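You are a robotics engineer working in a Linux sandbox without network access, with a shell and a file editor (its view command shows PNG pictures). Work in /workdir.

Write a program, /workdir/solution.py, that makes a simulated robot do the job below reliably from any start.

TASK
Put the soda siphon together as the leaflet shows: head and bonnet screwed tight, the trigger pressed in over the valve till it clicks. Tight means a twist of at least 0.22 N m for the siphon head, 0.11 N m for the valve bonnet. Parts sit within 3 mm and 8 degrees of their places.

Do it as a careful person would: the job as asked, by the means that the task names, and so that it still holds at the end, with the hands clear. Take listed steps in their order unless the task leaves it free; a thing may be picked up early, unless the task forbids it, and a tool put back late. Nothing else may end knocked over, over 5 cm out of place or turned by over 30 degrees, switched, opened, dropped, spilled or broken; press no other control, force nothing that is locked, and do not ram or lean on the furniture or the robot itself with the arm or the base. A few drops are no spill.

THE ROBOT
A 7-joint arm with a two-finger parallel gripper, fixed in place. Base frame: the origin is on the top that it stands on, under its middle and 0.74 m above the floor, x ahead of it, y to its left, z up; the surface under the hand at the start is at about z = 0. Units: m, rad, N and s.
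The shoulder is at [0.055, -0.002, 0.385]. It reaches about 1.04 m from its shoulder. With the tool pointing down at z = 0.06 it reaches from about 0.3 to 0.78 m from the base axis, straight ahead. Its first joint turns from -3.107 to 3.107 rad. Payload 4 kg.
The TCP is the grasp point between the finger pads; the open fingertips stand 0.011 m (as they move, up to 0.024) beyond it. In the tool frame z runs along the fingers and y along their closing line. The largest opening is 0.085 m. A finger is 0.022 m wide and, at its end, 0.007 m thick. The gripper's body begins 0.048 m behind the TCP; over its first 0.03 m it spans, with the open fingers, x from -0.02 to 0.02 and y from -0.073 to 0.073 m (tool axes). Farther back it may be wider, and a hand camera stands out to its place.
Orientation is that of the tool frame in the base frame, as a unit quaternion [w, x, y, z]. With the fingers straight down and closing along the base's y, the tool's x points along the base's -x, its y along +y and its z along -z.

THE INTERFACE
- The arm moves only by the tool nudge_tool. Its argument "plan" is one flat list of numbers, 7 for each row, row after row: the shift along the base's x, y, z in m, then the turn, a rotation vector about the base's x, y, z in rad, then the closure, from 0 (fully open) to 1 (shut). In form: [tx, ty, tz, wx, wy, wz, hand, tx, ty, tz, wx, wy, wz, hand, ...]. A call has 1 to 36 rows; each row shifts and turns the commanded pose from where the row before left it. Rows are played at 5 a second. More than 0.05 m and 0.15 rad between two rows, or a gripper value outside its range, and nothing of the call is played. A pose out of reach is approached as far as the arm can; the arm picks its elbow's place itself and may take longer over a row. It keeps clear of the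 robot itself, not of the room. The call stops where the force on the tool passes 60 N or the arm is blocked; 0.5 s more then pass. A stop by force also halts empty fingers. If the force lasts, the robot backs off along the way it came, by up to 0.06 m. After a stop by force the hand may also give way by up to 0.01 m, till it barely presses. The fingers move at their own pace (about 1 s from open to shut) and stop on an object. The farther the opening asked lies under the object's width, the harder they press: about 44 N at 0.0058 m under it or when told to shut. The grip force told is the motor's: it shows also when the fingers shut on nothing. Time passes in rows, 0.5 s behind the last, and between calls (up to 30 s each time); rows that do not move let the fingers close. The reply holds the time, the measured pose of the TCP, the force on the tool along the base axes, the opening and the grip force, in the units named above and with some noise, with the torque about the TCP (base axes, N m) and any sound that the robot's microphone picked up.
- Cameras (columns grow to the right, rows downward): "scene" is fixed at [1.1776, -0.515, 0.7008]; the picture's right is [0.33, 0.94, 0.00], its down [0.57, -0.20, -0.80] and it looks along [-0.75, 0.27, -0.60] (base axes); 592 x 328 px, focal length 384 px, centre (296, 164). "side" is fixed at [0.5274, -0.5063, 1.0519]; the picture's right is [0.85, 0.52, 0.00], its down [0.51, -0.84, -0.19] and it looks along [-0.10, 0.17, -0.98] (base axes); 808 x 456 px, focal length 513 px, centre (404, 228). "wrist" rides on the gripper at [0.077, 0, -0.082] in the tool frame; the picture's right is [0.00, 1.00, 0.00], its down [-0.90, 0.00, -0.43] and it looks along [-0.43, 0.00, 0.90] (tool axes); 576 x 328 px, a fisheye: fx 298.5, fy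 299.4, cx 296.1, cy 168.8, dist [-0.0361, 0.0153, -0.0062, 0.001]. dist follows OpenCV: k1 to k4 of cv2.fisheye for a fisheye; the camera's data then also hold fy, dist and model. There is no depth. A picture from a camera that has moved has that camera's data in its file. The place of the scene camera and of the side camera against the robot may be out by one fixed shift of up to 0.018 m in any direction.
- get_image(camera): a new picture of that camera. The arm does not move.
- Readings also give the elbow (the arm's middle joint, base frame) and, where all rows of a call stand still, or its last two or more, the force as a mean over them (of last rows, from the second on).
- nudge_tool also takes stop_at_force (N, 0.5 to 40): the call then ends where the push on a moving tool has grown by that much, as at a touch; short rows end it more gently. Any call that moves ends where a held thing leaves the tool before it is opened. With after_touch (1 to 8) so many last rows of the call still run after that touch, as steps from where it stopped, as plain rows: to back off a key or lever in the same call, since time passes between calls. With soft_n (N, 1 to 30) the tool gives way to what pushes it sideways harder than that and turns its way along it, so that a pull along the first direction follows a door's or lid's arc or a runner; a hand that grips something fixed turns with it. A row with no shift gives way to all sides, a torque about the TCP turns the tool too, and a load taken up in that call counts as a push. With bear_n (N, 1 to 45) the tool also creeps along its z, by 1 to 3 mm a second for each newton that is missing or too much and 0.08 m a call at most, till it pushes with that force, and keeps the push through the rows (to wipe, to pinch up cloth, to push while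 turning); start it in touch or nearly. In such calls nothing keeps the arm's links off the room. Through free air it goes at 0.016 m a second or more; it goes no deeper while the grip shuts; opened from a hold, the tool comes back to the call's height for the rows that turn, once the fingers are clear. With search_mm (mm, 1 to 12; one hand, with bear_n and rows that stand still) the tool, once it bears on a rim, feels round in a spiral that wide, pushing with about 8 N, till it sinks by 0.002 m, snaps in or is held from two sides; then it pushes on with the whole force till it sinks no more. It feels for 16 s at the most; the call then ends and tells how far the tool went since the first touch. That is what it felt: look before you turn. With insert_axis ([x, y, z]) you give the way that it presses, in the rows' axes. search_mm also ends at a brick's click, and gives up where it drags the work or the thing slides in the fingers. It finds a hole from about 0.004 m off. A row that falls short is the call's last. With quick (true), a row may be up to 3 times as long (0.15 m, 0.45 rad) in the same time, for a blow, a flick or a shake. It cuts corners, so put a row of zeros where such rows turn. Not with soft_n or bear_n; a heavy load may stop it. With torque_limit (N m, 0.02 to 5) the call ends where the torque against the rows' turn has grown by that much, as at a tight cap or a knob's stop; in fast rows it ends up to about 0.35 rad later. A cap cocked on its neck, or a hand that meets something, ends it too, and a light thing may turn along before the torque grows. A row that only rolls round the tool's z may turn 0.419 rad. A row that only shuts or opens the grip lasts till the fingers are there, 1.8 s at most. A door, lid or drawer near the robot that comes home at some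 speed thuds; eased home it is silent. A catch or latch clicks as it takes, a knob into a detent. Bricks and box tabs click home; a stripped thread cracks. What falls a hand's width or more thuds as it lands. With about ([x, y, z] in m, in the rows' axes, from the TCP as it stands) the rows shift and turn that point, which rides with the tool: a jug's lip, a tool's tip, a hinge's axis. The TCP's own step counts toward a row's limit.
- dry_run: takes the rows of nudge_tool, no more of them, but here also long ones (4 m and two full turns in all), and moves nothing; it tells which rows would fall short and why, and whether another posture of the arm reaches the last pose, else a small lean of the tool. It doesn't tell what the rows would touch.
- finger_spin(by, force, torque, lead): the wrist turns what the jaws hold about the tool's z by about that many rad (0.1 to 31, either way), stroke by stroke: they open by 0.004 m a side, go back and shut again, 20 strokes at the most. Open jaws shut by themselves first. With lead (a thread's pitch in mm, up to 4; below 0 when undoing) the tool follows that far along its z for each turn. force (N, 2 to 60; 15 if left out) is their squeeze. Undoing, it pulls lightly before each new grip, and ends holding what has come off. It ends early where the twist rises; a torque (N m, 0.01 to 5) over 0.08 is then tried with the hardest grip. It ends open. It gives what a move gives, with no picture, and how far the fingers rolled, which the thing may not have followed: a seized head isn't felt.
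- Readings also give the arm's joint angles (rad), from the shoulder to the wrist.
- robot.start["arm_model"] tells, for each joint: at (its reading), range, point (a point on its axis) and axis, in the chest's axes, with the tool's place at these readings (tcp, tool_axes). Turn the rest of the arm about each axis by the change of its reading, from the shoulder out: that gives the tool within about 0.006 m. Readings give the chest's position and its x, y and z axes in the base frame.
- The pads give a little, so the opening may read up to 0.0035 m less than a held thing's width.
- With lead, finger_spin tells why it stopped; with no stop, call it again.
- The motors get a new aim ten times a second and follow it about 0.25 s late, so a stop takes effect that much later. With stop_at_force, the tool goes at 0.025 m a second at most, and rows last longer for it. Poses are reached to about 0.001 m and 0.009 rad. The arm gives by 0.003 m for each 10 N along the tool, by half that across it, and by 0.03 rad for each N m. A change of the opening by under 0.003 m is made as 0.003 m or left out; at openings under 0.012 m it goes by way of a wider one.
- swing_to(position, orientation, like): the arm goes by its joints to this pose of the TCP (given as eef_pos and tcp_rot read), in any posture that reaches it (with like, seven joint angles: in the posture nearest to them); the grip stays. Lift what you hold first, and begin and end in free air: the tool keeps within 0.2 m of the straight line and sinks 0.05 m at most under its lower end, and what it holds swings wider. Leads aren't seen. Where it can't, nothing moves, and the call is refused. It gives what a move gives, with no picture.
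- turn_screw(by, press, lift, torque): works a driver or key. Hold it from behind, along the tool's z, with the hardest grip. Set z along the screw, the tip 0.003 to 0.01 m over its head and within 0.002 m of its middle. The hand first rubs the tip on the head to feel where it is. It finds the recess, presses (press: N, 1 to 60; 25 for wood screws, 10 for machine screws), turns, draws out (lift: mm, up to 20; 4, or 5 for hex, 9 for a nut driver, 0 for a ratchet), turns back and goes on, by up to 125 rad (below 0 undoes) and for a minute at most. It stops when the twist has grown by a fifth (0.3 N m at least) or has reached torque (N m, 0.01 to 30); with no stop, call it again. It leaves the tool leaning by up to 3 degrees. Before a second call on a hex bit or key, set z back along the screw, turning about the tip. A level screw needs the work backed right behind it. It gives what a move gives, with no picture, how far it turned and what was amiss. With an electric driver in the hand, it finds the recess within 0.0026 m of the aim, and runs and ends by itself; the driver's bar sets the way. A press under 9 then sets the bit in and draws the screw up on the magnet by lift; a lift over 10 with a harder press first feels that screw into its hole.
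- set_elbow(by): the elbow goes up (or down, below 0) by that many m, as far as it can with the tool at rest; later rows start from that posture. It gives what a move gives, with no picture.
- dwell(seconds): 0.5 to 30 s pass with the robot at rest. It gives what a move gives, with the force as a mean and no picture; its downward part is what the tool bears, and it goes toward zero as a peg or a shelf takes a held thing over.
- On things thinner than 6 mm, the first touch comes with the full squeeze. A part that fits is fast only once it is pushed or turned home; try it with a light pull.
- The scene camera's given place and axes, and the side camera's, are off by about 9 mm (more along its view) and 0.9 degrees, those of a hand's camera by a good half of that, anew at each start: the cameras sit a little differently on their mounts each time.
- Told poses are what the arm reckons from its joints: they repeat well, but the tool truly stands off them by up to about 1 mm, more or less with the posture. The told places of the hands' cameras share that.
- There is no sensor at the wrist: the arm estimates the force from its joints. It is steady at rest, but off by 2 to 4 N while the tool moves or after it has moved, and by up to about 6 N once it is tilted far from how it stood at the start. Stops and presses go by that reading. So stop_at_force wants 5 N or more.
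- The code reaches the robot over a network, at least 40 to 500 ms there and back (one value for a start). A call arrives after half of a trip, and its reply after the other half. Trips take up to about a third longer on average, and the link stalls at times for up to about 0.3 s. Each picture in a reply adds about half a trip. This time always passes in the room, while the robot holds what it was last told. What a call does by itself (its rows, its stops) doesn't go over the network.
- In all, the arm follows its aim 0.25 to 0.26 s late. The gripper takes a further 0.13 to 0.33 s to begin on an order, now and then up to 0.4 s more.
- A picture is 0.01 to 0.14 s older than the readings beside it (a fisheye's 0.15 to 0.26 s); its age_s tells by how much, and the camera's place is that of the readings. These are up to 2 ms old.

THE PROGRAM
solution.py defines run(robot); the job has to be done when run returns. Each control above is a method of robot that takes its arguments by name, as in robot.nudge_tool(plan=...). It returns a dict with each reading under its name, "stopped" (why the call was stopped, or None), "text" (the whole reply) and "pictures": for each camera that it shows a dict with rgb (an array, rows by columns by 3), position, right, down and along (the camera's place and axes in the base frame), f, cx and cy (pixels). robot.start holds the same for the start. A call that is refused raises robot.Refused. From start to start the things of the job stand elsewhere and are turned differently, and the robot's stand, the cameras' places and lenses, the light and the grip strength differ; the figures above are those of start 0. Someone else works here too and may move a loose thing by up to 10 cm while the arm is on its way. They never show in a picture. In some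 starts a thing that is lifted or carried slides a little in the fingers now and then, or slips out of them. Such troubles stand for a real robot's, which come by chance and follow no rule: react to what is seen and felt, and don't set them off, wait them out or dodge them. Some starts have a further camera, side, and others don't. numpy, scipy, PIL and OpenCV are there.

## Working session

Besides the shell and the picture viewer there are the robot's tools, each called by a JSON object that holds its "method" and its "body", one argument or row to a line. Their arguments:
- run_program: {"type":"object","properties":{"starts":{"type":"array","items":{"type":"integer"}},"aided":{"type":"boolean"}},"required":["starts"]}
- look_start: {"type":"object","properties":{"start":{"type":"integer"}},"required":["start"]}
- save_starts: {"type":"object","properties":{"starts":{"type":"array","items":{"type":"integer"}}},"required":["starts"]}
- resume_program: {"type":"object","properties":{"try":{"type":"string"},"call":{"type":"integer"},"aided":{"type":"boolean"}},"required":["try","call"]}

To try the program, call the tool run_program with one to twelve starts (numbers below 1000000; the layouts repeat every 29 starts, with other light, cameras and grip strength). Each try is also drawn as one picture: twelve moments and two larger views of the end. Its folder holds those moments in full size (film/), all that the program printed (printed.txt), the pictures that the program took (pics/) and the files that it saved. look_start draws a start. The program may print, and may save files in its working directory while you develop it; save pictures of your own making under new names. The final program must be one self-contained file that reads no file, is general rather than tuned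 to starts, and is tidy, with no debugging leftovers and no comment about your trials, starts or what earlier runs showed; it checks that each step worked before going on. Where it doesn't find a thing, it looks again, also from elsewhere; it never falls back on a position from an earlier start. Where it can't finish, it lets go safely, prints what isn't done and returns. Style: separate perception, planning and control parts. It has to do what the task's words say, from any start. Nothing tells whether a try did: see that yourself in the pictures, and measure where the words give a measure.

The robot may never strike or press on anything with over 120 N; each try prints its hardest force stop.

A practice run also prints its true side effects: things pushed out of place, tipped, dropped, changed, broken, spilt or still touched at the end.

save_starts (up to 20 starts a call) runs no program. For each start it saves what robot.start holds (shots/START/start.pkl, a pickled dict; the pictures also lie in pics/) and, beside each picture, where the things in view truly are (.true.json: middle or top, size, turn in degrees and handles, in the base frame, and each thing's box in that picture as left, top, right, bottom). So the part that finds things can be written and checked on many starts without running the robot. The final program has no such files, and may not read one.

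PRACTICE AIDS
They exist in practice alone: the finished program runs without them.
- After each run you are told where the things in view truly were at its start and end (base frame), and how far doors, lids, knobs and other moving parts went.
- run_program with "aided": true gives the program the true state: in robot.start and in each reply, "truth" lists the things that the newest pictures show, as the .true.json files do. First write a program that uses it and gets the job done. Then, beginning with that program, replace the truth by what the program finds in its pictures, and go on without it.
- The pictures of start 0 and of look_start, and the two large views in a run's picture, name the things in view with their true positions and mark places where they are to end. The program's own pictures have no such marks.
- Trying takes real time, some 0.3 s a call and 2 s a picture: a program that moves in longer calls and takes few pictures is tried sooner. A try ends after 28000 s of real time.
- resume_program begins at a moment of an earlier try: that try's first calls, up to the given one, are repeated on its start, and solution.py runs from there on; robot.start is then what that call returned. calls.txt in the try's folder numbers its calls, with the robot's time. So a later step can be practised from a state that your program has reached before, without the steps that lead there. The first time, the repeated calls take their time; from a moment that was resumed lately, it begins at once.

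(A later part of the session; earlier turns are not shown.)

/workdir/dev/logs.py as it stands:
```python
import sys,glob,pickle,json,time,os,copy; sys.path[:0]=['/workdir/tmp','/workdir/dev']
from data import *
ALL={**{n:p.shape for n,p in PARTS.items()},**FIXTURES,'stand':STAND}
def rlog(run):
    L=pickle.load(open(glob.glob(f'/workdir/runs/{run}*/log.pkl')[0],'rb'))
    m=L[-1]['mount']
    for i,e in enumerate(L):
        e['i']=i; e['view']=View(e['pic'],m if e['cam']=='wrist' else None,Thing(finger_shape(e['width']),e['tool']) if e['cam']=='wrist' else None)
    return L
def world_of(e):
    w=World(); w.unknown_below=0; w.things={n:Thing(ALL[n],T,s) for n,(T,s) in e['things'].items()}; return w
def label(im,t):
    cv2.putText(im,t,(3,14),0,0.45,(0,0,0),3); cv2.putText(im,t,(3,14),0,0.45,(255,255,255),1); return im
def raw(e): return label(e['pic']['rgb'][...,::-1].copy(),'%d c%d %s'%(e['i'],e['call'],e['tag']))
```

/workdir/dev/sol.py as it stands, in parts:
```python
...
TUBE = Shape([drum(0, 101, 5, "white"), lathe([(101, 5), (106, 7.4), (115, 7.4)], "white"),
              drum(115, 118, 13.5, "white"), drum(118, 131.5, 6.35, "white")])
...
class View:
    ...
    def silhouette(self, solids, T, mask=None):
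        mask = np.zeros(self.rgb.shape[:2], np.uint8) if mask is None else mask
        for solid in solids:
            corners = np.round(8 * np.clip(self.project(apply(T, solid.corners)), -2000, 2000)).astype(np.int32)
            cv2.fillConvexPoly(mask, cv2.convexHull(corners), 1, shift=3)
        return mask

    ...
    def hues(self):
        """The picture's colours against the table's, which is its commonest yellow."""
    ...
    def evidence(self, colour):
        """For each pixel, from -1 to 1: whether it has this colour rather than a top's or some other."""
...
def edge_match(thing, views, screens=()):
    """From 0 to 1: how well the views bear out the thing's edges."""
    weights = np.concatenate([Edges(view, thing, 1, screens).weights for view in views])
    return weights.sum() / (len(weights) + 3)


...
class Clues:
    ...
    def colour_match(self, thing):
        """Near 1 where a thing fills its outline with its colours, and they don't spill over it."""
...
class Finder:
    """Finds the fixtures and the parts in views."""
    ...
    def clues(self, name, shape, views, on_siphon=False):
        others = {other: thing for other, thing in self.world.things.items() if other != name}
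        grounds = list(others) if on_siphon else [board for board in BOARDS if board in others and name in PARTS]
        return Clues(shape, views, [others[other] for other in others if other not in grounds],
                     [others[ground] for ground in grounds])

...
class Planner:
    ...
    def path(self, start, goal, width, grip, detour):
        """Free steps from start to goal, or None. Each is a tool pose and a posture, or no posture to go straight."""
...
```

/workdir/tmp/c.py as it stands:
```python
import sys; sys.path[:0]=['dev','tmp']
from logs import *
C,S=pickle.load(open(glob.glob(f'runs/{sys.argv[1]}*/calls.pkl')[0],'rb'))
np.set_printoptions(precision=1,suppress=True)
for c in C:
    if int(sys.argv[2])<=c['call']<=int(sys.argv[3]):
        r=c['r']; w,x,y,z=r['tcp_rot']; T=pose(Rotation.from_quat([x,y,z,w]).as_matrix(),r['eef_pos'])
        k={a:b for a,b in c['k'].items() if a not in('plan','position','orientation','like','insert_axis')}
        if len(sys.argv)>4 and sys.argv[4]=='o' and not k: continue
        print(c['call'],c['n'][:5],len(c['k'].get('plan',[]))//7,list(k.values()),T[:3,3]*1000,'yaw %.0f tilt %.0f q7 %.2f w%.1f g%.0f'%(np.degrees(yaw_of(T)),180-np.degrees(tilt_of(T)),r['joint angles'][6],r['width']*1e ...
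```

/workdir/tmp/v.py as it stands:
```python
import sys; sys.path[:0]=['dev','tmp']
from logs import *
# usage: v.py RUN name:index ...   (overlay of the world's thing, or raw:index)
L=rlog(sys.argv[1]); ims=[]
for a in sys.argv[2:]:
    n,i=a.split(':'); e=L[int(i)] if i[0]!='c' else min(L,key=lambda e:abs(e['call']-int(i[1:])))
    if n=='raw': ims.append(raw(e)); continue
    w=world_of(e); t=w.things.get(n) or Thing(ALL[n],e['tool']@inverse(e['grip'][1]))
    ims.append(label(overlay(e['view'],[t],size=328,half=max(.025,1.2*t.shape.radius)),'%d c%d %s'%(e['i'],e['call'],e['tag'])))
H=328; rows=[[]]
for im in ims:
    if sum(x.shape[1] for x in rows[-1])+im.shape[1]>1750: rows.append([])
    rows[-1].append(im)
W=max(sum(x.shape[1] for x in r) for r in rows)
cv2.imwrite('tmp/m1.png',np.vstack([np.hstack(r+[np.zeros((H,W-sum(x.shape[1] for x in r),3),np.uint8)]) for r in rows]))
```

{"method": "run_program", "body": {
  "starts": [46,47,49,50,51,52,53,54,55,56,57,58],
  "aided": true
}}

```text
start 46: the program ran to its end; ended at 724 s after 275 calls; force stops 0; side effects: sif head on the floor; picture: runs/038_start46/film.png
truly, at the start (base frame, m): dip tube middle [0.231, -0.158, 0.078], turned -25.0 degrees; neck seal middle [0.286, -0.183, 0.027], turned -25.0 degrees; valve stem middle [0.432, -0.353, 0.023], turned -25.0 degrees; valve spring middle [0.821, -0.326, 0.012], turned -179.0 degrees; siphon head middle [0.725, -0.249, 0.016], turned -14.0 degrees; valve bonnet middle [0.765, -0.322, 0.011], turned -136.0 degrees; siphon trigger middle [0.631, -0.118, 0.007], turned -34.0 degrees; leaflet middle [0.517, 0.085, 0.133], turned 1.0 degrees; siphon bottle middle [0.5, -0.19, 0.078], turned 0.0 degrees; parts board middle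 [0.763, -0.114, 0.017], turned 14.0 degrees; parts board middle [0.286, -0.183, 0.036], turned -25.0 degrees
truly, at the end (base frame, m): dip tube middle [0.5, -0.19, 0.106], turned -7.0 degrees; neck seal middle [0.5, -0.19, 0.161], turned 50.0 degrees; valve stem middle [0.432, -0.353, 0.023], turned -25.0 degrees; valve spring middle [0.821, -0.326, 0.012], turned -179.0 degrees; siphon head middle [0.263, -0.139, -0.724], turned 145.0 degrees; valve bonnet middle [0.765, -0.322, 0.011], turned -136.0 degrees; siphon trigger middle [0.631, -0.118, 0.007], turned -34.0 degrees; parts board middle [0.763, -0.114, 0.017], turned 14.0 degrees
The head: it slipped out of the fingers.
The head: it wasn't found.
The head: the fingers met something on their way to it.
The head: it wasn't found.
GAVE UP head
Not finished: the head couldn't be fitted. Still to be fitted: head, stem, spring, bonnet, trigger.

start 47: the program ran to its end; ended at 735 s after 259 calls; force stops 0; side effects: sif head on the floor; picture: runs/038_start47/film.png
truly, at the start (base frame, m): dip tube middle [0.092, -0.266, 0.078], turned -6.0 degrees; neck seal middle [0.151, -0.273, 0.027], turned -6.0 degrees; valve stem middle [0.322, -0.319, 0.023], turned -40.0 degrees; valve spring middle [0.543, -0.293, 0.012], turned 16.0 degrees; siphon head middle [0.486, -0.397, 0.016], turned 58.0 degrees; valve bonnet middle [0.67, -0.348, 0.011], turned -166.0 degrees; siphon trigger middle [0.784, -0.21, 0.007], turned -56.0 degrees; leaflet middle [0.38, -0.017, 0.133], turned -7.0 degrees; parts board middle [0.664, -0.23, 0.017], turned -9.0 degrees; siphon bottle middle [0.4, -0.24, 0.078], turned 0.0 degrees
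truly, at the end (base frame, m): dip tube middle [0.399, -0.24, 0.106], turned 40.0 degrees; neck seal middle [0.4, -0.239, 0.161], turned 34.0 degrees; valve stem middle [0.322, -0.319, 0.023], turned -40.0 degrees; valve spring middle [0.543, -0.293, 0.012], turned 16.0 degrees; siphon head middle [-0.584, -0.965, -0.724], turned -108.0 degrees; valve bonnet middle [0.67, -0.348, 0.011], turned -166.0 degrees; siphon trigger middle [0.793, -0.214, 0.007], turned -62.0 degrees; parts board middle [0.668, -0.218, 0.017], turned -16.0 degrees
The seal: it slipped out of the fingers.
The head: it slipped out of the fingers.
The head: it wasn't found.
The head: it wasn't found.
GAVE UP head
Not finished: the head couldn't be fitted. Still to be fitted: head, stem, spring, bonnet, trigger.

start 49: the program ran to its end; ended at 1535 s after 654 calls; force stops 0; side effects: none; picture: runs/038_start49/film.png
truly, at the start (base frame, m): dip tube middle [0.222, -0.263, 0.078], turned -3.0 degrees; neck seal middle [0.282, -0.266, 0.027], turned -3.0 degrees; valve stem middle [0.182, -0.362, 0.023], turned -88.0 degrees; valve spring middle [0.633, -0.234, 0.012], turned -71.0 degrees; siphon head middle [0.527, -0.403, 0.016], turned -86.0 degrees; valve bonnet middle [0.73, -0.331, 0.011], turned 88.0 degrees; siphon trigger middle [0.377, -0.141, 0.007], turned 124.0 degrees; parts board middle [0.282, -0.266, 0.036], turned -3.0 degrees
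truly, at the end (base frame, m): dip tube middle [0.45, -0.24, 0.106], turned 15.0 degrees; neck seal middle [0.45, -0.24, 0.16], turned 10.0 degrees; valve stem middle [0.449, -0.24, 0.2], turned -4.0 degrees; valve spring middle [0.649, -0.212, 0.018], turned -38.0 degrees; siphon head middle [0.44, -0.236, 0.172], turned 156.0 degrees; valve bonnet middle [0.45, -0.24, 0.203], turned -63.0 degrees; siphon trigger middle [0.482, -0.254, 0.206], turned 158.0 degrees; siphon bottle middle [0.45, -0.24, 0.078], turned 0.0 degrees; leaflet middle [0.442, 0.058, 0.133], turned -3.0 degrees; parts board middle [0.728, -0.207, 0.017], turned -18.0 degrees; parts board middle [0.282, -0.266, 0.036], turned -3.0 degrees
The tube: it slipped out of the fingers.
The seal: it slipped out of the fingers.
The head: it slipped out of the fingers.
The stem: it slipped out of the fingers.
The spring: it slipped out of the fingers.
The spring: it wasn't found.
The spring: it wasn't found.
GAVE UP spring
The trigger: it slipped out of the fingers.
The siphon is put together.

start 50: the program ran to its end; ended at 1115 s after 433 calls; force stops 0; side effects: none; picture: runs/038_start50/film.png
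truly, at the start (base frame, m): dip tube middle [0.232, -0.235, 0.078], turned 0.0 degrees; neck seal middle [0.292, -0.235, 0.027], turned 0.0 degrees; valve stem middle [0.406, -0.362, 0.023], turned 113.0 degrees; valve spring middle [0.463, -0.297, 0.012], turned 98.0 degrees; siphon head middle [0.586, -0.154, 0.019], turned -13.0 degrees; valve bonnet middle [0.696, -0.361, 0.011], turned -157.0 degrees; siphon trigger middle [0.756, -0.014, 0.012], turned -10.0 degrees; leaflet middle [0.468, 0.049, 0.133], turned -12.0 degrees; siphon bottle middle [0.55, -0.24, 0.078], turned 0.0 degrees
truly, at the end (base frame, m): dip tube middle [0.55, -0.24, 0.106], turned 27.0 degrees; neck seal middle [0.55, -0.24, 0.16], turned 44.0 degrees; valve stem middle [0.55, -0.24, 0.2], turned 178.0 degrees; siphon head middle [0.541, -0.233, 0.172], turned 142.0 degrees; valve bonnet middle [0.55, -0.24, 0.203], turned -5.0 degrees; siphon trigger middle [0.577, -0.262, 0.206], turned 142.0 degrees; siphon bottle middle [0.55, -0.24, 0.078], turned 1.0 degrees; leaflet middle [0.468, 0.049, 0.133], turned -12.0 degrees
The tube: it slipped out of the fingers.
The seal: it slipped out of the fingers.
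The stem: it slipped out of the fingers.
The spring: it slipped out of the fingers.
The bonnet: it slipped out of the fingers.
The trigger: it slipped out of the fingers.
The siphon is put together.

start 51: the program ran to its end; ended at 1081 s after 427 calls; force stops 0; side effects: none; picture: runs/038_start51/film.png
truly, at the start (base frame, m): dip tube middle [0.162, -0.311, 0.078], turned 22.0 degrees; neck seal middle [0.218, -0.289, 0.027], turned 22.0 degrees; valve stem middle [0.541, -0.262, 0.023], turned 127.0 degrees; valve spring middle [0.532, -0.101, 0.012], turned -135.0 degrees; siphon head middle [0.527, -0.345, 0.016], turned -164.0 degrees; valve bonnet middle [0.517, -0.195, 0.011], turned -14.0 degrees; siphon trigger middle [0.702, -0.362, 0.007], turned 89.0 degrees; leaflet middle [0.415, 0.089, 0.133], turned 1.0 degrees; parts board middle [0.64, -0.15, 0.017], turned 0.0 degrees; siphon bottle middle [0.4, -0.19, 0.078], turned 0.0 degrees
truly, at the end (base frame, m): dip tube middle [0.4, -0.191, 0.106], turned 50.0 degrees; neck seal middle [0.4, -0.191, 0.16], turned 54.0 degrees; valve stem middle [0.4, -0.19, 0.2], turned -79.0 degrees; valve spring middle [0.4, -0.19, 0.196], turned 58.0 degrees; siphon head middle [0.39, -0.185, 0.172], turned 155.0 degrees; valve bonnet middle [0.4, -0.19, 0.203], turned -150.0 degrees; siphon trigger middle [0.432, -0.205, 0.206], turned 157.0 degrees; siphon bottle middle [0.4, -0.19, 0.078], turned 0.0 degrees; parts board middle [0.64, -0.15, 0.017], turned 0.0 degrees; leaflet middle [0.415, 0.089, 0.133], turned 1.0 degrees; parts board middle [0.218, -0.289, 0.036], turned 22.0 degrees
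The stem: it slipped out of the fingers.
The spring: it slipped out of the fingers.
The bonnet: it slipped out of the fingers.
The trigger: it slipped out of the fingers.
The siphon is put together.

start 52: the program ran to its end; ended at 1024 s after 443 calls; force stops 0; side effects: none; picture: runs/038_start52/film.png
truly, at the start (base frame, m): dip tube middle [0.169, -0.258, 0.078], turned 7.0 degrees; neck seal middle [0.228, -0.25, 0.027], turned 7.0 degrees; valve stem middle [0.414, -0.042, 0.023], turned -144.0 degrees; valve spring middle [0.471, -0.336, 0.012], turned 19.0 degrees; siphon head middle [0.676, -0.254, 0.016], turned -110.0 degrees; valve bonnet middle [0.474, -0.261, 0.011], turned -171.0 degrees; siphon trigger middle [0.716, -0.1, 0.007], turned 92.0 degrees; leaflet middle [0.506, 0.16, 0.133], turned 7.0 degrees
truly, at the end (base frame, m): dip tube middle [0.401, -0.14, 0.106], turned 51.0 degrees; neck seal middle [0.401, -0.14, 0.16], turned 61.0 degrees; valve stem middle [0.4, -0.14, 0.2], turned -124.0 degrees; valve spring middle [0.4, -0.14, 0.196], turned -138.0 degrees; siphon head middle [0.39, -0.135, 0.172], turned 153.0 degrees; valve bonnet middle [0.4, -0.14, 0.203], turned -168.0 degrees; siphon trigger middle [0.432, -0.155, 0.206], turned 154.0 degrees; siphon bottle middle [0.4, -0.14, 0.078], turned 0.0 degrees; parts board middle [0.591, -0.093, 0.017], turned 19.0 degrees; leaflet middle [0.506, 0.16, 0.133], turned 7.0 degrees
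The tube: it slipped out of the fingers.
The seal: it slipped out of the fingers.
The stem: it slipped out of the fingers.
The spring: it slipped out of the fingers.
The trigger: it slipped out of the fingers.
The siphon is put together.

start 53: the program ran to its end; ended at 1117 s after 452 calls; force stops 0; side effects: none; picture: runs/038_start53/film.png
truly, at the start (base frame, m): dip tube middle [0.25, -0.178, 0.078], turned 15.0 degrees; neck seal middle [0.308, -0.163, 0.027], turned 15.0 degrees; valve stem middle [0.717, -0.224, 0.023], turned 122.0 degrees; valve spring middle [0.497, -0.049, 0.012], turned 99.0 degrees; siphon head middle [0.818, -0.266, 0.016], turned 170.0 degrees; valve bonnet middle [0.661, -0.125, 0.011], turned -138.0 degrees; siphon trigger middle [0.577, -0.278, 0.007], turned 74.0 degrees; leaflet middle [0.617, 0.146, 0.133], turned 8.0 degrees; siphon bottle middle [0.55, -0.14, 0.078], turned 0.0 degrees; parts board middle [0.79, -0.1, 0.017], turned 0.0 degrees; parts board middle [0.308, -0.163, 0.036], turned 15.0 degrees
truly, at the end (base frame, m): dip tube middle [0.549, -0.14, 0.106], turned 46.0 degrees; neck seal middle [0.55, -0.14, 0.16], turned 46.0 degrees; valve stem middle [0.55, -0.141, 0.2], turned 125.0 degrees; valve spring middle [0.55, -0.14, 0.196], turned -171.0 degrees; siphon head middle [0.539, -0.136, 0.172], turned 158.0 degrees; valve bonnet middle [0.55, -0.14, 0.203], turned -9.0 degrees; siphon trigger middle [0.582, -0.153, 0.206], turned 155.0 degrees; siphon bottle middle [0.55, -0.14, 0.078], turned 0.0 degrees; leaflet middle [0.617, 0.146, 0.133], turned 8.0 degrees; parts board middle [0.79, -0.1, 0.017], turned 0.0 degrees
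The stem: it slipped out of the fingers.
The spring: it slipped out of the fingers.
The bonnet: it slipped out of the fingers.
The trigger: it slipped out of the fingers.
The siphon is put together.

start 54: the program ran to its end; ended at 356 s after 141 calls; force stops 0; side effects: none; picture: runs/038_start54/film.png
truly, at the start (base frame, m): dip tube middle [0.789, 0.156, 0.078], turned 164.0 degrees; neck seal middle [0.732, 0.173, 0.027], turned 164.0 degrees; valve stem middle [0.722, 0.256, 0.005], turned 165.0 degrees; valve spring middle [0.232, 0.375, 0.012], turned 36.0 degrees; siphon head middle [0.301, 0.254, 0.016], turned 19.0 degrees; valve bonnet middle [0.444, 0.165, 0.011], turned -41.0 degrees; siphon trigger middle [0.579, 0.335, 0.007], turned -151.0 degrees; parts board middle [0.31, 0.15, 0.017], turned 180.0 degrees; siphon bottle middle [0.55, 0.19, 0.078], turned 180.0 degrees
truly, at the end (base frame, m): dip tube middle [0.791, 0.187, 0.078], turned 142.0 degrees; neck seal middle [0.732, 0.194, 0.027], turned 172.0 degrees; valve stem middle [0.711, 0.269, 0.005], turned -31.0 degrees; valve spring middle [0.232, 0.375, 0.012], turned 36.0 degrees; siphon head middle [0.301, 0.254, 0.016], turned 19.0 degrees; valve bonnet middle [0.444, 0.165, 0.011], turned -41.0 degrees; siphon trigger middle [0.579, 0.335, 0.007], turned -151.0 degrees; parts board middle [0.732, 0.194, 0.036], turned 172.0 degrees; siphon bottle middle [0.55, 0.19, 0.078], turned 180.0 degrees; leaflet middle [0.668, -0.056, 0.133], turned 170.0 degrees
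The tube: it wasn't found.
  ~^^^^^^^^^^^^^
  File "solution.py", line 2422, in bring
    thing = self.world.things[part.name] if seen else self.lookout.locate(part, self.loose)
                                                      ~~~~~~~~~~~~~~~~~~~^^^^^^^^^^^^^^^^^^
  File "solution.py", line 2532, in g
    try: r=f(self,*a,**k)
           ~^^^^^^^^^^^^^
  File "solution.py", line 2029, in locate
    self.note(part, self.look_over(spot), avoid=mistakes)
    ~~~~~~~~~^^^^^^^^^^^^^^^^^^^^^^^^^^^^^^^^^^^^^^^^^^^^
  File "solution.py", line 2532, in g
    try: r=f(self,*a,**k)
           ~^^^^^^^^^^^^^
  File "solution.py", line 2013, in note
    thing, quality = self.finder.part(part, views, near, radius, avoid)
                     ~~~~~~~~~~~~~~~~^^^^^^^^^^^^^^^^^^^^^^^^^^^^^^^^^^
  File "solution.py", line 942, in part
    for T in (thing.pose, clues.climb([thing.pose], clues.fill, leaning=True)[0][0], *nearby):
                          ~~~~~~~~~~~^^^^^^^^^^^^^^^^^^^^^^^^^^^^^^^^^^^^^^^^
  File "solution.py", line 758, in climb
    scores = score(tried)
  File "solution.py", line 731, in fill
    return (total / seen).reshape(poses.shape[:-2])
            ~~~~~~^~~~~~
ZeroDivisionError: division by zero

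start 55: the program ran to its end; ended at 1032 s after 381 calls; force stops 0; side effects: none; picture: runs/038_start55/film.png
truly, at the start (base frame, m): dip tube middle [0.297, -0.133, 0.078], turned 35.0 degrees; neck seal middle [0.346, -0.099, 0.027], turned 35.0 degrees; valve stem middle [0.689, -0.018, 0.023], turned -1.0 degrees; valve spring middle [0.497, -0.256, 0.012], turned 115.0 degrees; siphon head middle [0.698, -0.249, 0.016], turned 32.0 degrees; valve bonnet middle [0.834, -0.304, 0.011], turned -145.0 degrees; siphon trigger middle [0.609, -0.298, 0.007], turned -53.0 degrees; leaflet middle [0.531, 0.141, 0.133], turned -3.0 degrees; siphon bottle middle [0.55, -0.14, 0.078], turned 0.0 degrees; parts board middle [0.346, -0.099, 0.036], turned 35.0 degrees; parts board middle [0.79, -0.1, 0.017], turned 0.0 degrees
truly, at the end (base frame, m): dip tube middle [0.549, -0.14, 0.106], turned 64.0 degrees; neck seal middle [0.549, -0.14, 0.16], turned -2.0 degrees; valve stem middle [0.549, -0.14, 0.2], turned 60.0 degrees; siphon head middle [0.54, -0.135, 0.172], turned 153.0 degrees; valve bonnet middle [0.55, -0.14, 0.203], turned -16.0 degrees; siphon trigger middle [0.581, -0.156, 0.206], turned 155.0 degrees; siphon bottle middle [0.55, -0.14, 0.078], turned 0.0 degrees; leaflet middle [0.531, 0.141, 0.133], turned -3.0 degrees; parts board middle [0.346, -0.099, 0.036], turned 35.0 degrees; parts board middle [0.79, -0.1, 0.017], turned 0.0 degrees
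The tube: it slipped out of the fingers.
The head: it slipped out of the fingers.
The stem: it slipped out of the fingers.
The spring: it slipped out of the fingers.
The siphon is put together.

start 56: the program ran to its end; ended at 553 s after 230 calls; force stops 0; side effects: sif head on the floor; picture: runs/038_start56/film.png
truly, at the start (base frame, m): dip tube middle [0.142, -0.253, 0.078], turned 21.0 degrees; neck seal middle [0.198, -0.231, 0.027], turned 21.0 degrees; valve stem middle [0.372, -0.194, 0.023], turned 176.0 degrees; valve spring middle [0.353, -0.242, 0.012], turned -34.0 degrees; siphon head middle [0.353, -0.391, 0.016], turned 137.0 degrees; valve bonnet middle [0.816, -0.311, 0.011], turned 22.0 degrees; siphon trigger middle [0.431, -0.125, 0.007], turned 34.0 degrees; parts board middle [0.198, -0.231, 0.036], turned 21.0 degrees
truly, at the end (base frame, m): dip tube middle [0.449, -0.24, 0.106], turned 36.0 degrees; neck seal middle [0.449, -0.241, 0.161], turned 36.0 degrees; valve stem middle [0.372, -0.194, 0.023], turned 176.0 degrees; valve spring middle [0.353, -0.242, 0.012], turned -34.0 degrees; siphon head middle [0.073, -1.851, -0.72], turned 16.0 degrees; valve bonnet middle [0.816, -0.311, 0.011], turned 22.0 degrees; siphon trigger middle [0.431, -0.125, 0.007], turned 34.0 degrees
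The tube: it slipped out of the fingers.
The head: it slipped out of the fingers.
The head: it wasn't found.
The head: it wasn't found.
GAVE UP head
Not finished: the head couldn't be fitted. Still to be fitted: head, stem, spring, bonnet, trigger.

start 57: the program ran to its end; ended at 6140 s after 2708 calls; force stops 0; side effects: none; picture: runs/038_start57/film.png
truly, at the start (base frame, m): dip tube middle [0.067, -0.275, 0.078], turned -74.0 degrees; neck seal middle [0.083, -0.333, 0.027], turned -74.0 degrees; valve stem middle [0.186, -0.528, 0.023], turned 121.0 degrees; valve spring middle [0.292, -0.639, 0.012], turned 176.0 degrees; siphon head middle [0.367, -0.718, 0.016], turned -63.0 degrees; valve bonnet middle [0.233, -0.611, 0.011], turned -160.0 degrees; siphon trigger middle [0.482, -0.548, 0.019], turned 64.0 degrees; siphon bottle middle [0.325, -0.453, 0.078], turned -45.0 degrees; leaflet middle [0.552, -0.266, 0.133], turned -57.0 degrees; parts board middle [0.083, -0.333, 0.036], turned -74.0 degrees
truly, at the end (base frame, m): 
The seal: it slipped out of the fingers.
The head: it slipped out of the fingers.
The stem: it slipped out of the fingers.
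The spring: it slipped out of the fingers.
The bonnet: it slipped out of the fingers.
The bonnet: it doesn't go in.
The bonnet: it doesn't go in.
The bonnet: it doesn't go in.
The bonnet: it doesn't go in.
The bonnet: it doesn't go in.
The bonnet: it no longer lies where it was seen.
The bonnet: it doesn't go in.
The bonnet: it doesn't go in.
The bonnet: it doesn't go in.
The bonnet: it doesn't go in.
The bonnet: it doesn't go in.
GAVE UP bonnet
The trigger: it slipped out of the fingers.
The trigger: it doesn't come to lie so that it can be fitted.
The trigger: it doesn't come to lie so that it can be fitted.
The trigger: it doesn't come to lie so that it can be fitted.
The trigger: it doesn't come to lie so that it can be fitted.
The trigger: it doesn't come to lie so that it can be fitted.
The trigger: it doesn't come to lie so that it can be fitted.
The trigger: it doesn't come to lie so that it can be fitted.
The trigger: it doesn't come to lie so that it can be fitted.
The trigger: it doesn't come to lie so that it can be fitted.
The trigger: it doesn't come to lie so that it can be fitted.
The trigger: it doesn't come to lie so that it can be fitted.
GAVE UP trigger
The siphon is put together.

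start 58: the program ran to its end; ended at 1036 s after 431 calls; force stops 0; side effects: none; picture: runs/038_start58/film.png
truly, at the start (base frame, m): dip tube middle [0.146, -0.303, 0.078], turned -19.0 degrees; neck seal middle [0.203, -0.323, 0.027], turned -19.0 degrees; valve stem middle [0.288, -0.156, 0.023], turned -100.0 degrees; valve spring middle [0.48, -0.378, 0.012], turned 133.0 degrees; siphon head middle [0.671, -0.306, 0.016], turned 146.0 degrees; valve bonnet middle [0.826, -0.108, 0.011], turned -52.0 degrees; siphon trigger middle [0.521, -0.13, 0.007], turned -85.0 degrees; siphon bottle middle [0.45, -0.24, 0.078], turned 0.0 degrees; parts board middle [0.203, -0.323, 0.036], turned -19.0 degrees
truly, at the end (base frame, m): dip tube middle [0.45, -0.24, 0.106], turned 17.0 degrees; neck seal middle [0.45, -0.24, 0.16], turned 15.0 degrees; valve stem middle [0.45, -0.24, 0.2], turned 85.0 degrees; valve spring middle [0.45, -0.24, 0.196], turned 1.0 degrees; siphon head middle [0.44, -0.236, 0.172], turned 157.0 degrees; valve bonnet middle [0.45, -0.24, 0.203], turned -133.0 degrees; siphon trigger middle [0.482, -0.254, 0.206], turned 159.0 degrees; siphon bottle middle [0.45, -0.24, 0.078], turned 0.0 degrees; parts board middle [0.69, -0.202, 0.017], turned 1.0 degrees; leaflet middle [0.472, 0.047, 0.133], turned -2.0 degrees
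The head: it slipped out of the fingers.
The stem: it slipped out of the fingers.
The spring: it slipped out of the fingers.
The bonnet: it slipped out of the fingers.
The trigger: it slipped out of the fingers.
The siphon is put together.
```

```bash
cd /workdir; cut -c1-200 runs/038_start54/trace.txt; python tmp/c.py 038_start54 25 141 | cut -c1-130 | head -70
```

```text
[27 73s] note stem q0.62 n12 err[ 0.8  0.  -0. ] tilt 94/95
[27 73s] survey mount [-1.7  3.6  6.6] err[ 0.  -0.   3.5] tilt 0/0 missing [] cpu 22
[34 107s] note tube q1.00 n2 err[-0.6 -0.1  1.7] tilt 0/0
[39 116s] note tube q0.88 n3 err[-0.1 -0.  -0.3] tilt 0/0
[39 116s] note tube q0.73 n1 err[ 0.1  0.5 20.8] tilt 21/0
[43 122s] note tube q0.39 n2 -
[47 129s] note tube q0.05 n2 -
[47 129s] note tube q-1.00 n0 -
[52 144s] note tube q0.33 n2 -
[57 154s] note tube q-1.00 n2 -
[62 167s] note tube q-0.05 n2 -
[66 177s] note tube q-1.00 n2 -
[71 188s] note tube q-0.03 n2 -
[76 205s] note tube q0.49 n2 -
[77 209s] REFUSED swing_to it found n moved [1.44, 0.35, 0.0, 1.87, -0.0, 1.14, -2.2] from [0.6, 0.34, 0.01, 1.93, -0.01, 1.14, -1.86]
[78 212s] go_straight REFUSED -> True
[79 212s] REFUSED swing_to it found n moved [1.57, 0.39, -0.14, 1.85, 0.12, 1.16, -0.21] from [1.23, 0.36, -0.28, 1.86, 0.09, 1.15, -2.31]
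[80 218s] go_straight REFUSED -> True
[80 218s] REFUSED swing_to it found n moved [1.91, 0.42, 0.0, 1.83, 0.15, 1.18, 1.89] from [1.09, 0.53, -0.85, 1.83, 0.41, 1.25, -0.55]
[81 224s] go_straight REFUSED -> True
[82 224s] note tube q0.54 n2 -
[82 224s] SETBACK in locate it wasn't found
[87 234s] on_siphon tube q0.07 NONE
[91 246s] on_siphon tube q-0.02 NONE
[91 246s] state_of tube loose
[96 261s] note tube q-0.19 n2 -
[101 279s] note tube q-1.00 n2 -
[105 288s] note tube q1.29 n2 err[ 137.4 -130.8  -68. ] tilt 86/0
[113 305s] note tube q-0.32 n2 -
[113 305s] note tube q-1.00 n1 -
[122 323s] note tube q-1.00 n2 -
[127 331s] note tube q0.40 n2 -
[131 340s] note tube q0.26 n2 -
[138 356s] note tube q-0.28 n2 -
25 swing 0 [] [292.7 264.2 277.8] yaw 35 tilt 19 q7 -0.30 w85.1 g0 [1.7, 0.7, -1.9] -0.13 
26 swing 0 [] [227.5 289.1 278.3] yaw -168 tilt 18 q7 2.00 w85.1 g0 [-0.6, 0.6, -0.5] 0.01 
28 swing 0 [] [510.2 347.5 234.1] yaw -175 tilt 6 q7 2.45 w85.1 g0 [0.4, -0.3, -1.2] -0.03 
29 swing 0 [] [796.  155.7 171.1] yaw -180 tilt 11 q7 2.89 w85.1 g0 [0.9, 0.4, -0.8] -0.18 
31 swing 0 [] [795.8 155.4 220.4] yaw -180 tilt 11 q7 2.90 w85.1 g0 [0.6, -1.7, -1.0] -0.12 
32 swing 0 [] [764.3  98.4 219.9] yaw 22 tilt 33 q7 0.65 w85.1 g0 [2.4, -0.3, 0.2] 0.07 
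33 swing 0 [] [765.5  98.6 146.4] yaw 22 tilt 33 q7 0.72 w85.1 g0 [1.3, -1.0, 0.7] 0.1 
35 swing 0 [] [765.1  98.4 170.6] yaw 22 tilt 33 q7 0.70 w85.1 g0 [1.9, -1.1, 1.1] -0.01 
36 swing 0 [] [711.1 140.2 105.7] yaw 17 tilt 8 q7 0.03 w85.1 g0 [0.5, 0.7, 0.2] -0.12 
37 swing 0 [] [738.1 207.2 170.4] yaw 11 tilt 43 q7 -0.65 w85.1 g0 [-0.6, -2.4, -1.5] 0.17 
38 swing 0 [] [738.3 206.8 140. ] yaw 11 tilt 43 q7 -0.68 w85.1 g0 [-0.9, -2.1, -2.5] 0.2 
40 swing 0 [] [739.9 219.8 280.5] yaw 4 tilt 22 q7 -0.52 w85.1 g0 [-1.0, -1.1, -1.0] -0.01 
42 swing 0 [] [753.9  75.5 278.4] yaw -47 tilt 18 q7 -0.75 w85.1 g0 [-0.8, -1.3, 0.5] -0.05 
44 swing 0 [] [770.  156.5 281. ] yaw -5 tilt 23 q7 -0.07 w85.1 g0 [1.6, -1.8, -1.3] 0.06 
46 swing 0 [] [748.3 272.4 277.8] yaw 78 tilt 18 q7 0.84 w85.1 g0 [-0.8, -1.6, -0.3] 0.0 
48 swing 0 [] [621.1 141.9 278.5] yaw 102 tilt 18 q7 1.52 w85.1 g0 [1.4, 2.3, -0.4] 0.02 
50 swing 0 [] [624.   88.6 278. ] yaw 0 tilt 18 q7 -0.13 w85.1 g0 [1.8, 1.2, 0.4] -0.09 
51 swing 0 [] [621.2  38.1 277.8] yaw -102 tilt 18 q7 -1.78 w85.1 g0 [1.0, 1.3, 1.2] -0.04 
53 swing 0 [] [771.9 110.2 224.6] yaw -63 tilt 11 q7 -1.26 w85.1 g0 [-0.1, -0.1, -0.8] -0.11 
54 swing 0 [] [887.3 248.4 247.5] yaw -24 tilt 40 q7 -0.75 w85.1 g0 [-0.8, -1.8, -0.4] 0.09 
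56 swing 0 [] [885.4 254.9 247.8] yaw 55 tilt 40 q7 0.57 w85.1 g0 [-0.4, -2.8, -0.1] 0.25 
58 swing 0 [] [557.6 343.3 293.3] yaw 60 tilt 3 q7 0.46 w85.1 g0 [-0.5, 0.0, 1.3] -0.25 
60 swing 0 [] [539.9 309.1 289.6] yaw -29 tilt 6 q7 -1.03 w85.1 g0 [0.1, -1.1, 0.2] -0.05 
61 swing 0 [] [516.4 271.6 284.5] yaw -120 tilt 8 q7 -2.51 w85.1 g0 [0.4, 0.7, 1.0] -0.1 
63 swing 0 [] [905.5  24.7 247.8] yaw -55 tilt 40 q7 -1.25 w85.1 g0 [-0.3, -0.9, -0.8] 0.01 
65 swing 0 [] [907.5  31.2 248.1] yaw 25 tilt 40 q7 -0.04 w85.1 g0 [-0.3, -2.6, -0.4] 0.18 
67 swing 0 [] [654.8 218.  256. ] yaw 24 tilt 16 q7 -0.11 w85.1 g0 [0.6, -1.4, 0.1] -0.03 
68 swing 0 [] [338.1 253.6 284.7] yaw 30 tilt 8 q7 -0.17 w85.1 g0 [1.1, -0.3, 1.2] -0.02 
70 swing 0 [] [227.7 290.6 278.2] yaw -167 tilt 18 q7 2.00 w85.1 g0 [0.9, 0.4, -0.9] -0.17 
72 swing 0 [] [300.   53.3 280.8] yaw 176 tilt 23 q7 2.67 w85.1 g0 [2.6, 2.2, 0.2] -0.17 
74 swing 0 [] [315.5  -1.5 278.6] yaw 39 tilt 20 q7 0.59 w85.1 g0 [0.5, 1.9, 0.1] -0.09 
75 swing 0 [] [321.  -62.4 278.2] yaw -102 tilt 18 q7 -1.51 w85.1 g0 [1.5, 1.6, 0.6] -0.03 
77 swing 0 [] [304.7 170.9 282.7] yaw -72 tilt 15 q7 -1.86 w85.1 g0 [0.6, -0.2, 0.7] -0.2 
78 nudge 14 [] [ 98.2 324.9 289.3] yaw -43 tilt 12 q7 -2.31 w85.1 g0 [1.2, 2.2, -0.5] -0.1 
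80 nudge 25 [] [ 44.  326.8 281.9] yaw 89 tilt 15 q7 -0.55 w85.1 g0 [0.7, -0.4, -0.7] -0.06 
81 nudge 25 [] [-11.1 324.7 277.7] yaw -137 tilt 18 q7 1.11 w85.1 g0 [1.6, -0.7, -0.4] -0.15 
83 swing 0 [] [235.6 353.8 222.1] yaw 158 tilt 26 q7 1.01 w85.1 g0 [0.3, 0.4, -1.4] -0.04 
84 swing 0 [] [549.9 189.9 248.6] yaw 90 tilt 23 q7 0.89 w85.1 g0 [-0.8, -0.1, -0.4] -0.1 
86 swing 0 [] [534.1 190.1 246.5] yaw 0 tilt 11 q7 -0.30 w85.1 g0 [1.3, -0.4, 0.0] -0.13 
88 swing 0 [] [557.4 203.5 247.2] yaw -120 tilt 11 q7 -2.27 w85.1 g0 [0.6, -0.4, -0.9] -0.06 
90 swing 0 [] [557.3 176.9 247. ] yaw -60 tilt 34 q7 -0.90 w85.1 g0 [1.8, 0.6, 0.9] -0.05 
92 swing 0 [] [434.1 291.4 278.7] yaw -72 tilt 18 q7 -1.81 w85.1 g0 [2.8, 0.3, 0.7] -0.19 
94 swing 0 [] [411.4 337.4 278.5] yaw 30 tilt 18 q7 -0.19 w85.1 g0 [1.4, 0.2, -0.9] -0.22 
95 swing 0 [] [381.8 382.1 278.1] yaw 132 tilt 18 q7 1.44 w85.1 g0 [0.6, -0.2, -0.8] -0.06 
97 swing 0 [] [330.2 283.4 281. ] yaw 176 tilt 22 q7 2.32 w85.1 g0 [0.9, 1.6, -1.4] -0.03 
99 swing 0 [] [345.6 223.9 280.3] yaw 40 tilt 20 q7 0.16 w85.1 g0 [2.3, -0.5, -0.2] -0.1 
100 swing 0 [] [350.6 167.9 278.3] yaw -103 tilt 18 q7 -2.01 w85.1 g0 [1.5, 1.7, -0.3] -0.08 
102 swing 0 [] [534.2 286.5 289.4] yaw -17 tilt 12 q7 -0.79 w85.1 g0 [0.1, 0.0, 0.9] -0.12 
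104 swing 0 [] [478.5 382.3 278. ] yaw 77 tilt 18 q7 0.26 w85.1 g0 [-0.3, -1.6, -1.1] 0.0 
106 swing 0 [] [713.5 288.8 207.9] yaw 8 tilt 19 q7 -0.53 w85.1 g0 [-0.4, -1.2, 0.5] -0.03 
107 swing 0 [] [881.8  56.1 119.9] yaw -65 tilt 24 q7 -1.32 w85.1 g0 [0.7, -1.6, 0.2] 0.02 
108 swing 0 [] [881.7  57.6  85.9] yaw -65 tilt 24 q7 -1.33 w85.1 g0 [-0.8, -1.0, 1.1] 0.09 
110 swing 0 [] [881.   57.5 119.4] yaw -65 tilt 24 q7 -1.32 w85.1 g0 [-0.4, -2.1, 0.6] 0.15 
111 swing 0 [] [883.8  28.3 119.9] yaw 76 tilt 30 q7 1.00 w85.1 g0 [0.2, -0.5, -0.9] -0.03 
112 swing 0 [] [884.1  27.9  93. ] yaw 76 tilt 30 q7 0.98 w85.1 g0 [0.9, -2.8, -0.1] 0.13 
114 swing 0 [] [883.8  27.2 120. ] yaw 76 tilt 30 q7 1.00 w85.1 g0 [-0.5, -2.0, 0.1] 0.09 
115 swing 0 [] [749.4 243.8 172.9] yaw 93 tilt 19 q7 1.04 w85.1 g0 [-0.7, -2.1, -0.4] -0.02 
116 swing 0 [] [541.8 373.  222.9] yaw 107 tilt 9 q7 1.11 w85.1 g0 [1.3, -0.3, -0.8] -0.11 
117 swing 0 [] [310.3 397.5 263.5] yaw 121 tilt 3 q7 1.16 w85.1 g0 [0.6, -1.9, 0.0] -0.13 
118 swing 0 [] [104.3 319.2 289.1] yaw 133 tilt 12 q7 1.23 w85.1 g0 [1.2, 1.5, 1.0] 0.0 
120 swing 0 [] [118.4 287.6 288.3] yaw 52 tilt 10 q7 -0.13 w85.1 g0 [1.5, 1.6, 1.2] 0.01 
121 swing 0 [] [128.4 256.3 284.7] yaw -30 tilt 9 q7 -1.51 w85.1 g0 [0.6, 0.0, -0.7] -0.19 
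123 swing 0 [] [337.4 230.  288.2] yaw -38 tilt 7 q7 -1.21 w85.1 g0 [-0.2, -0.3, 1.5] -0.15 
124 swing 0 [] [514.8  59.2 289.6] yaw -47 tilt 12 q7 -0.92 w85.1 g0 [0.2, -1.7, 0.5] -0.06 
126 swing 0 [] [514.4 170.8 278.4] yaw 47 tilt 18 q7 0.04 w85.1 g0 [1.2, -1.8, -0.7] -0.14 
128 swing 0 [] [302.4  61.  278.1] yaw -12 tilt 18 q7 -0.88 w85.1 g0 [1.4, 0.1, -0.3] -0.15 
130 swing 0 [] [265.7 -53.9 289.2] yaw -163 tilt 12 q7 -2.44 w85.1 g0 [0.6, 0.9, 1.4] -0.04 
132 swing 0 [] [266.3 -53.3 320.3] yaw -163 tilt 12 q7 -2.46 w85.1 g0 [1.4, 1.2, -0.5] -0.18 
133 swing 0 [] [540.5 -15.4 334.2] yaw -120 tilt 3 q7 -2.00 w85.1 g0 [-0.3, 0.0, 0.2] -0.15 
134 swing 0 [] [748.9 167.5 319.7] yaw -77 tilt 18 q7 -1.57 w85.1 g0 [-0.3, -2.4, -0.2] 0.06 
```

```bash
cd /workdir && cat > tmp/t.py <<'E'
import sys; sys.path[:0]=['dev','tmp']
from logs import *
# usage: t.py RUN [names]  : changes of the true places over the pictures
L=rlog(sys.argv[1]); last={}
for e in L:
    for n,t in e['T'].items():
        if len(sys.argv)>2 and n not in sys.argv[2].split(','): continue
        v=np.r_[np.array(t['centre'])*1e3,t['yaw'],t['tilt']]; k=(n,v[2]>25) if n=='parts board' else n
        if k not in last or np.abs(v-last[k]).max()>2.5: print(e['call'],e['tag'],n,v.round().astype(int).tolist()); last[k]=v
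E
python tmp/t.py 038_start54; python tmp/v.py 038_start54 raw:c30 raw:c34 raw:c39 raw:c41 raw:c43 raw:c47
```

```text
3 survey tube [789, 156, 78, 164, 0]
3 survey seal [732, 173, 27, 164, 0]
3 survey stem [722, 256, 5, 165, 95]
3 survey spring [232, 375, 12, 36, 0]
3 survey head [301, 254, 16, 19, 100]
3 survey bonnet [444, 165, 11, -41, 0]
3 survey trigger [579, 335, 7, -151, 90]
3 survey bottle [550, 190, 78, 180, 0]
3 survey parts board [310, 150, 17, 180, 0]
3 survey leaflet [668, -56, 133, 170, 0]
5 survey parts board [732, 173, 36, 164, 0]
119 locate:tube tube [790, 187, 78, 142, 0]
119 locate:tube seal [732, 194, 27, 172, 0]
119 locate:tube stem [711, 269, 5, -31, 95]
125 locate:tube parts board [732, 194, 36, 172, 0]
```

View /workdir/tmp/m1.png

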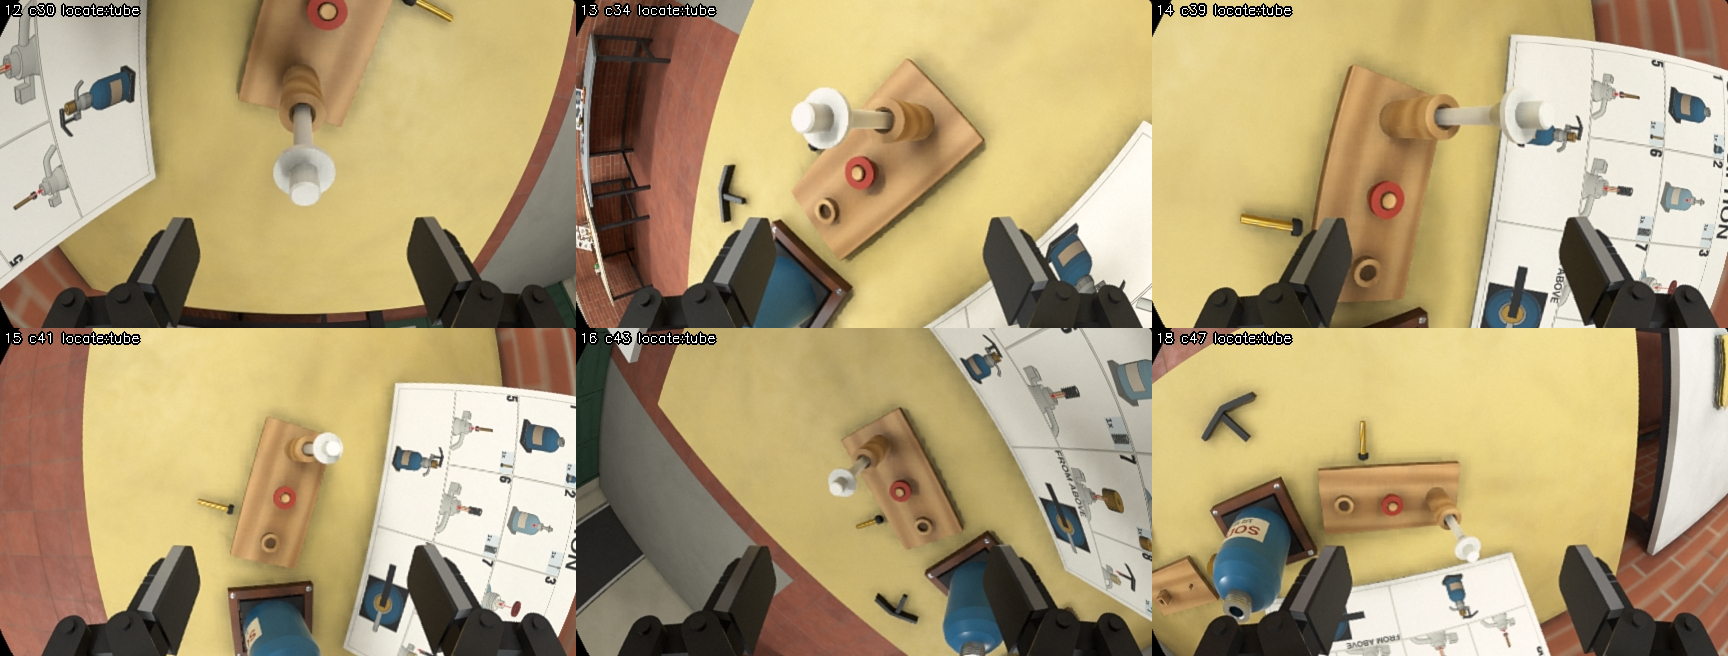

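```bash
cd /workdir && cat > tmp/q.py <<'E'
import sys; sys.path[:0]=['dev','tmp']
from logs import *
np.set_printoptions(precision=3,suppress=True)
L=rlog('038_start54'); w=world_of(L[12]); f=Finder(w); t=w.things['tube']; ims=[]
for i in (12,13,14,15,16,18):
    v=L[i]['view']; c=f.clues('tube',TUBE,[v]); m=cv2.erode(v.silhouette(TUBE.solids,t.pose),np.ones((3,3)))>0
    print(i,'col %.2f edge %.2f'%(c.colour_match(t),edge_match(t,[v],c.screens)),np.percentile(v.hues[m],[15,50,85],axis=0).T.ravel(),v.rgb[m].mean(0))
    ims.append(cv2.cvtColor(((v.evidence('white')+1)*127).astype(np.uint8),cv2.COLOR_GRAY2BGR)); 
    cv2.drawContours(ims[-1],cv2.findContours(v.silhouette(TUBE.solids,t.pose),0,1)[0],-1,(255,0,255),1)
cv2.imwrite('tmp/m1.png',np.vstack([np.hstack(ims[:3]),np.hstack(ims[3:])]))
E
python tmp/q.py; grep -h "note tube" runs/03[358]*/trace.txt | awk '{print $5}' | sort | tr '\n' ' '
```

```text
12 col 0.68 edge 0.39 [ 0.013  0.02   0.059  0.228  0.341  0.376 -0.377 -0.095  0.11 ] [176.059 167.572 150.139]
13 col 0.47 edge 0.34 [ 0.023  0.035  0.062  0.111  0.302  0.368 -0.361 -0.063  0.141] [203.674 191.219 168.325]
14 col 0.06 edge 0.37 [ 0.018  0.027  0.096  0.074  0.301  0.373 -0.335 -0.062  0.153] [196.611 184.242 158.969]
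15 col 0.71 edge 0.64 [ 0.019  0.023  0.049  0.271  0.355  0.372 -0.153  0.117  0.171] [226.806 219.51  202.9  ]
16 col 0.49 edge 0.59 [ 0.011  0.021  0.12   0.098  0.302  0.36  -0.53  -0.126  0.188] [167.123 156.415 136.21 ]
18 col 0.45 edge 0.62 [ 0.028  0.036  0.13  -0.011  0.33   0.378 -0.371  0.022  0.129] [215.234 201.337 176.68 ]
q-0.03 q-0.05 q-0.19 q-0.28 q-0.32 q-1.00 q-1.00 q-1.00 q-1.00 q-1.00 q-1.00 q0.05 q0.26 q0.33 q0.39 q0.40 q0.49 q0.54 q0.73 q0.75 q0.83 q0.84 q0.88 q0.89 q0.92 q0.93 q0.94 q0.95 q0.95 q0.97 q0.97 q0.99 q1.00 q1.00 q1.01 q1.03 q1.07 q1.12 q1.12 q1.13 q1.15 q1.16 q1.19 q1.20 q1.21 q1.21 q1.22 q1.23 q1.23 q1.25 q1.25 q1.25 q1.27 q1.27 q1.27 q1.27 q1.28 q1.28 q1.29 q1.30 q1.30 q1.30 q1.31 q1.32 q1.32 q1.32 q1.32 q1.33 q1.34 q1.35 q1.36 q1.36 q1.37 q1.37 q1.39 
```

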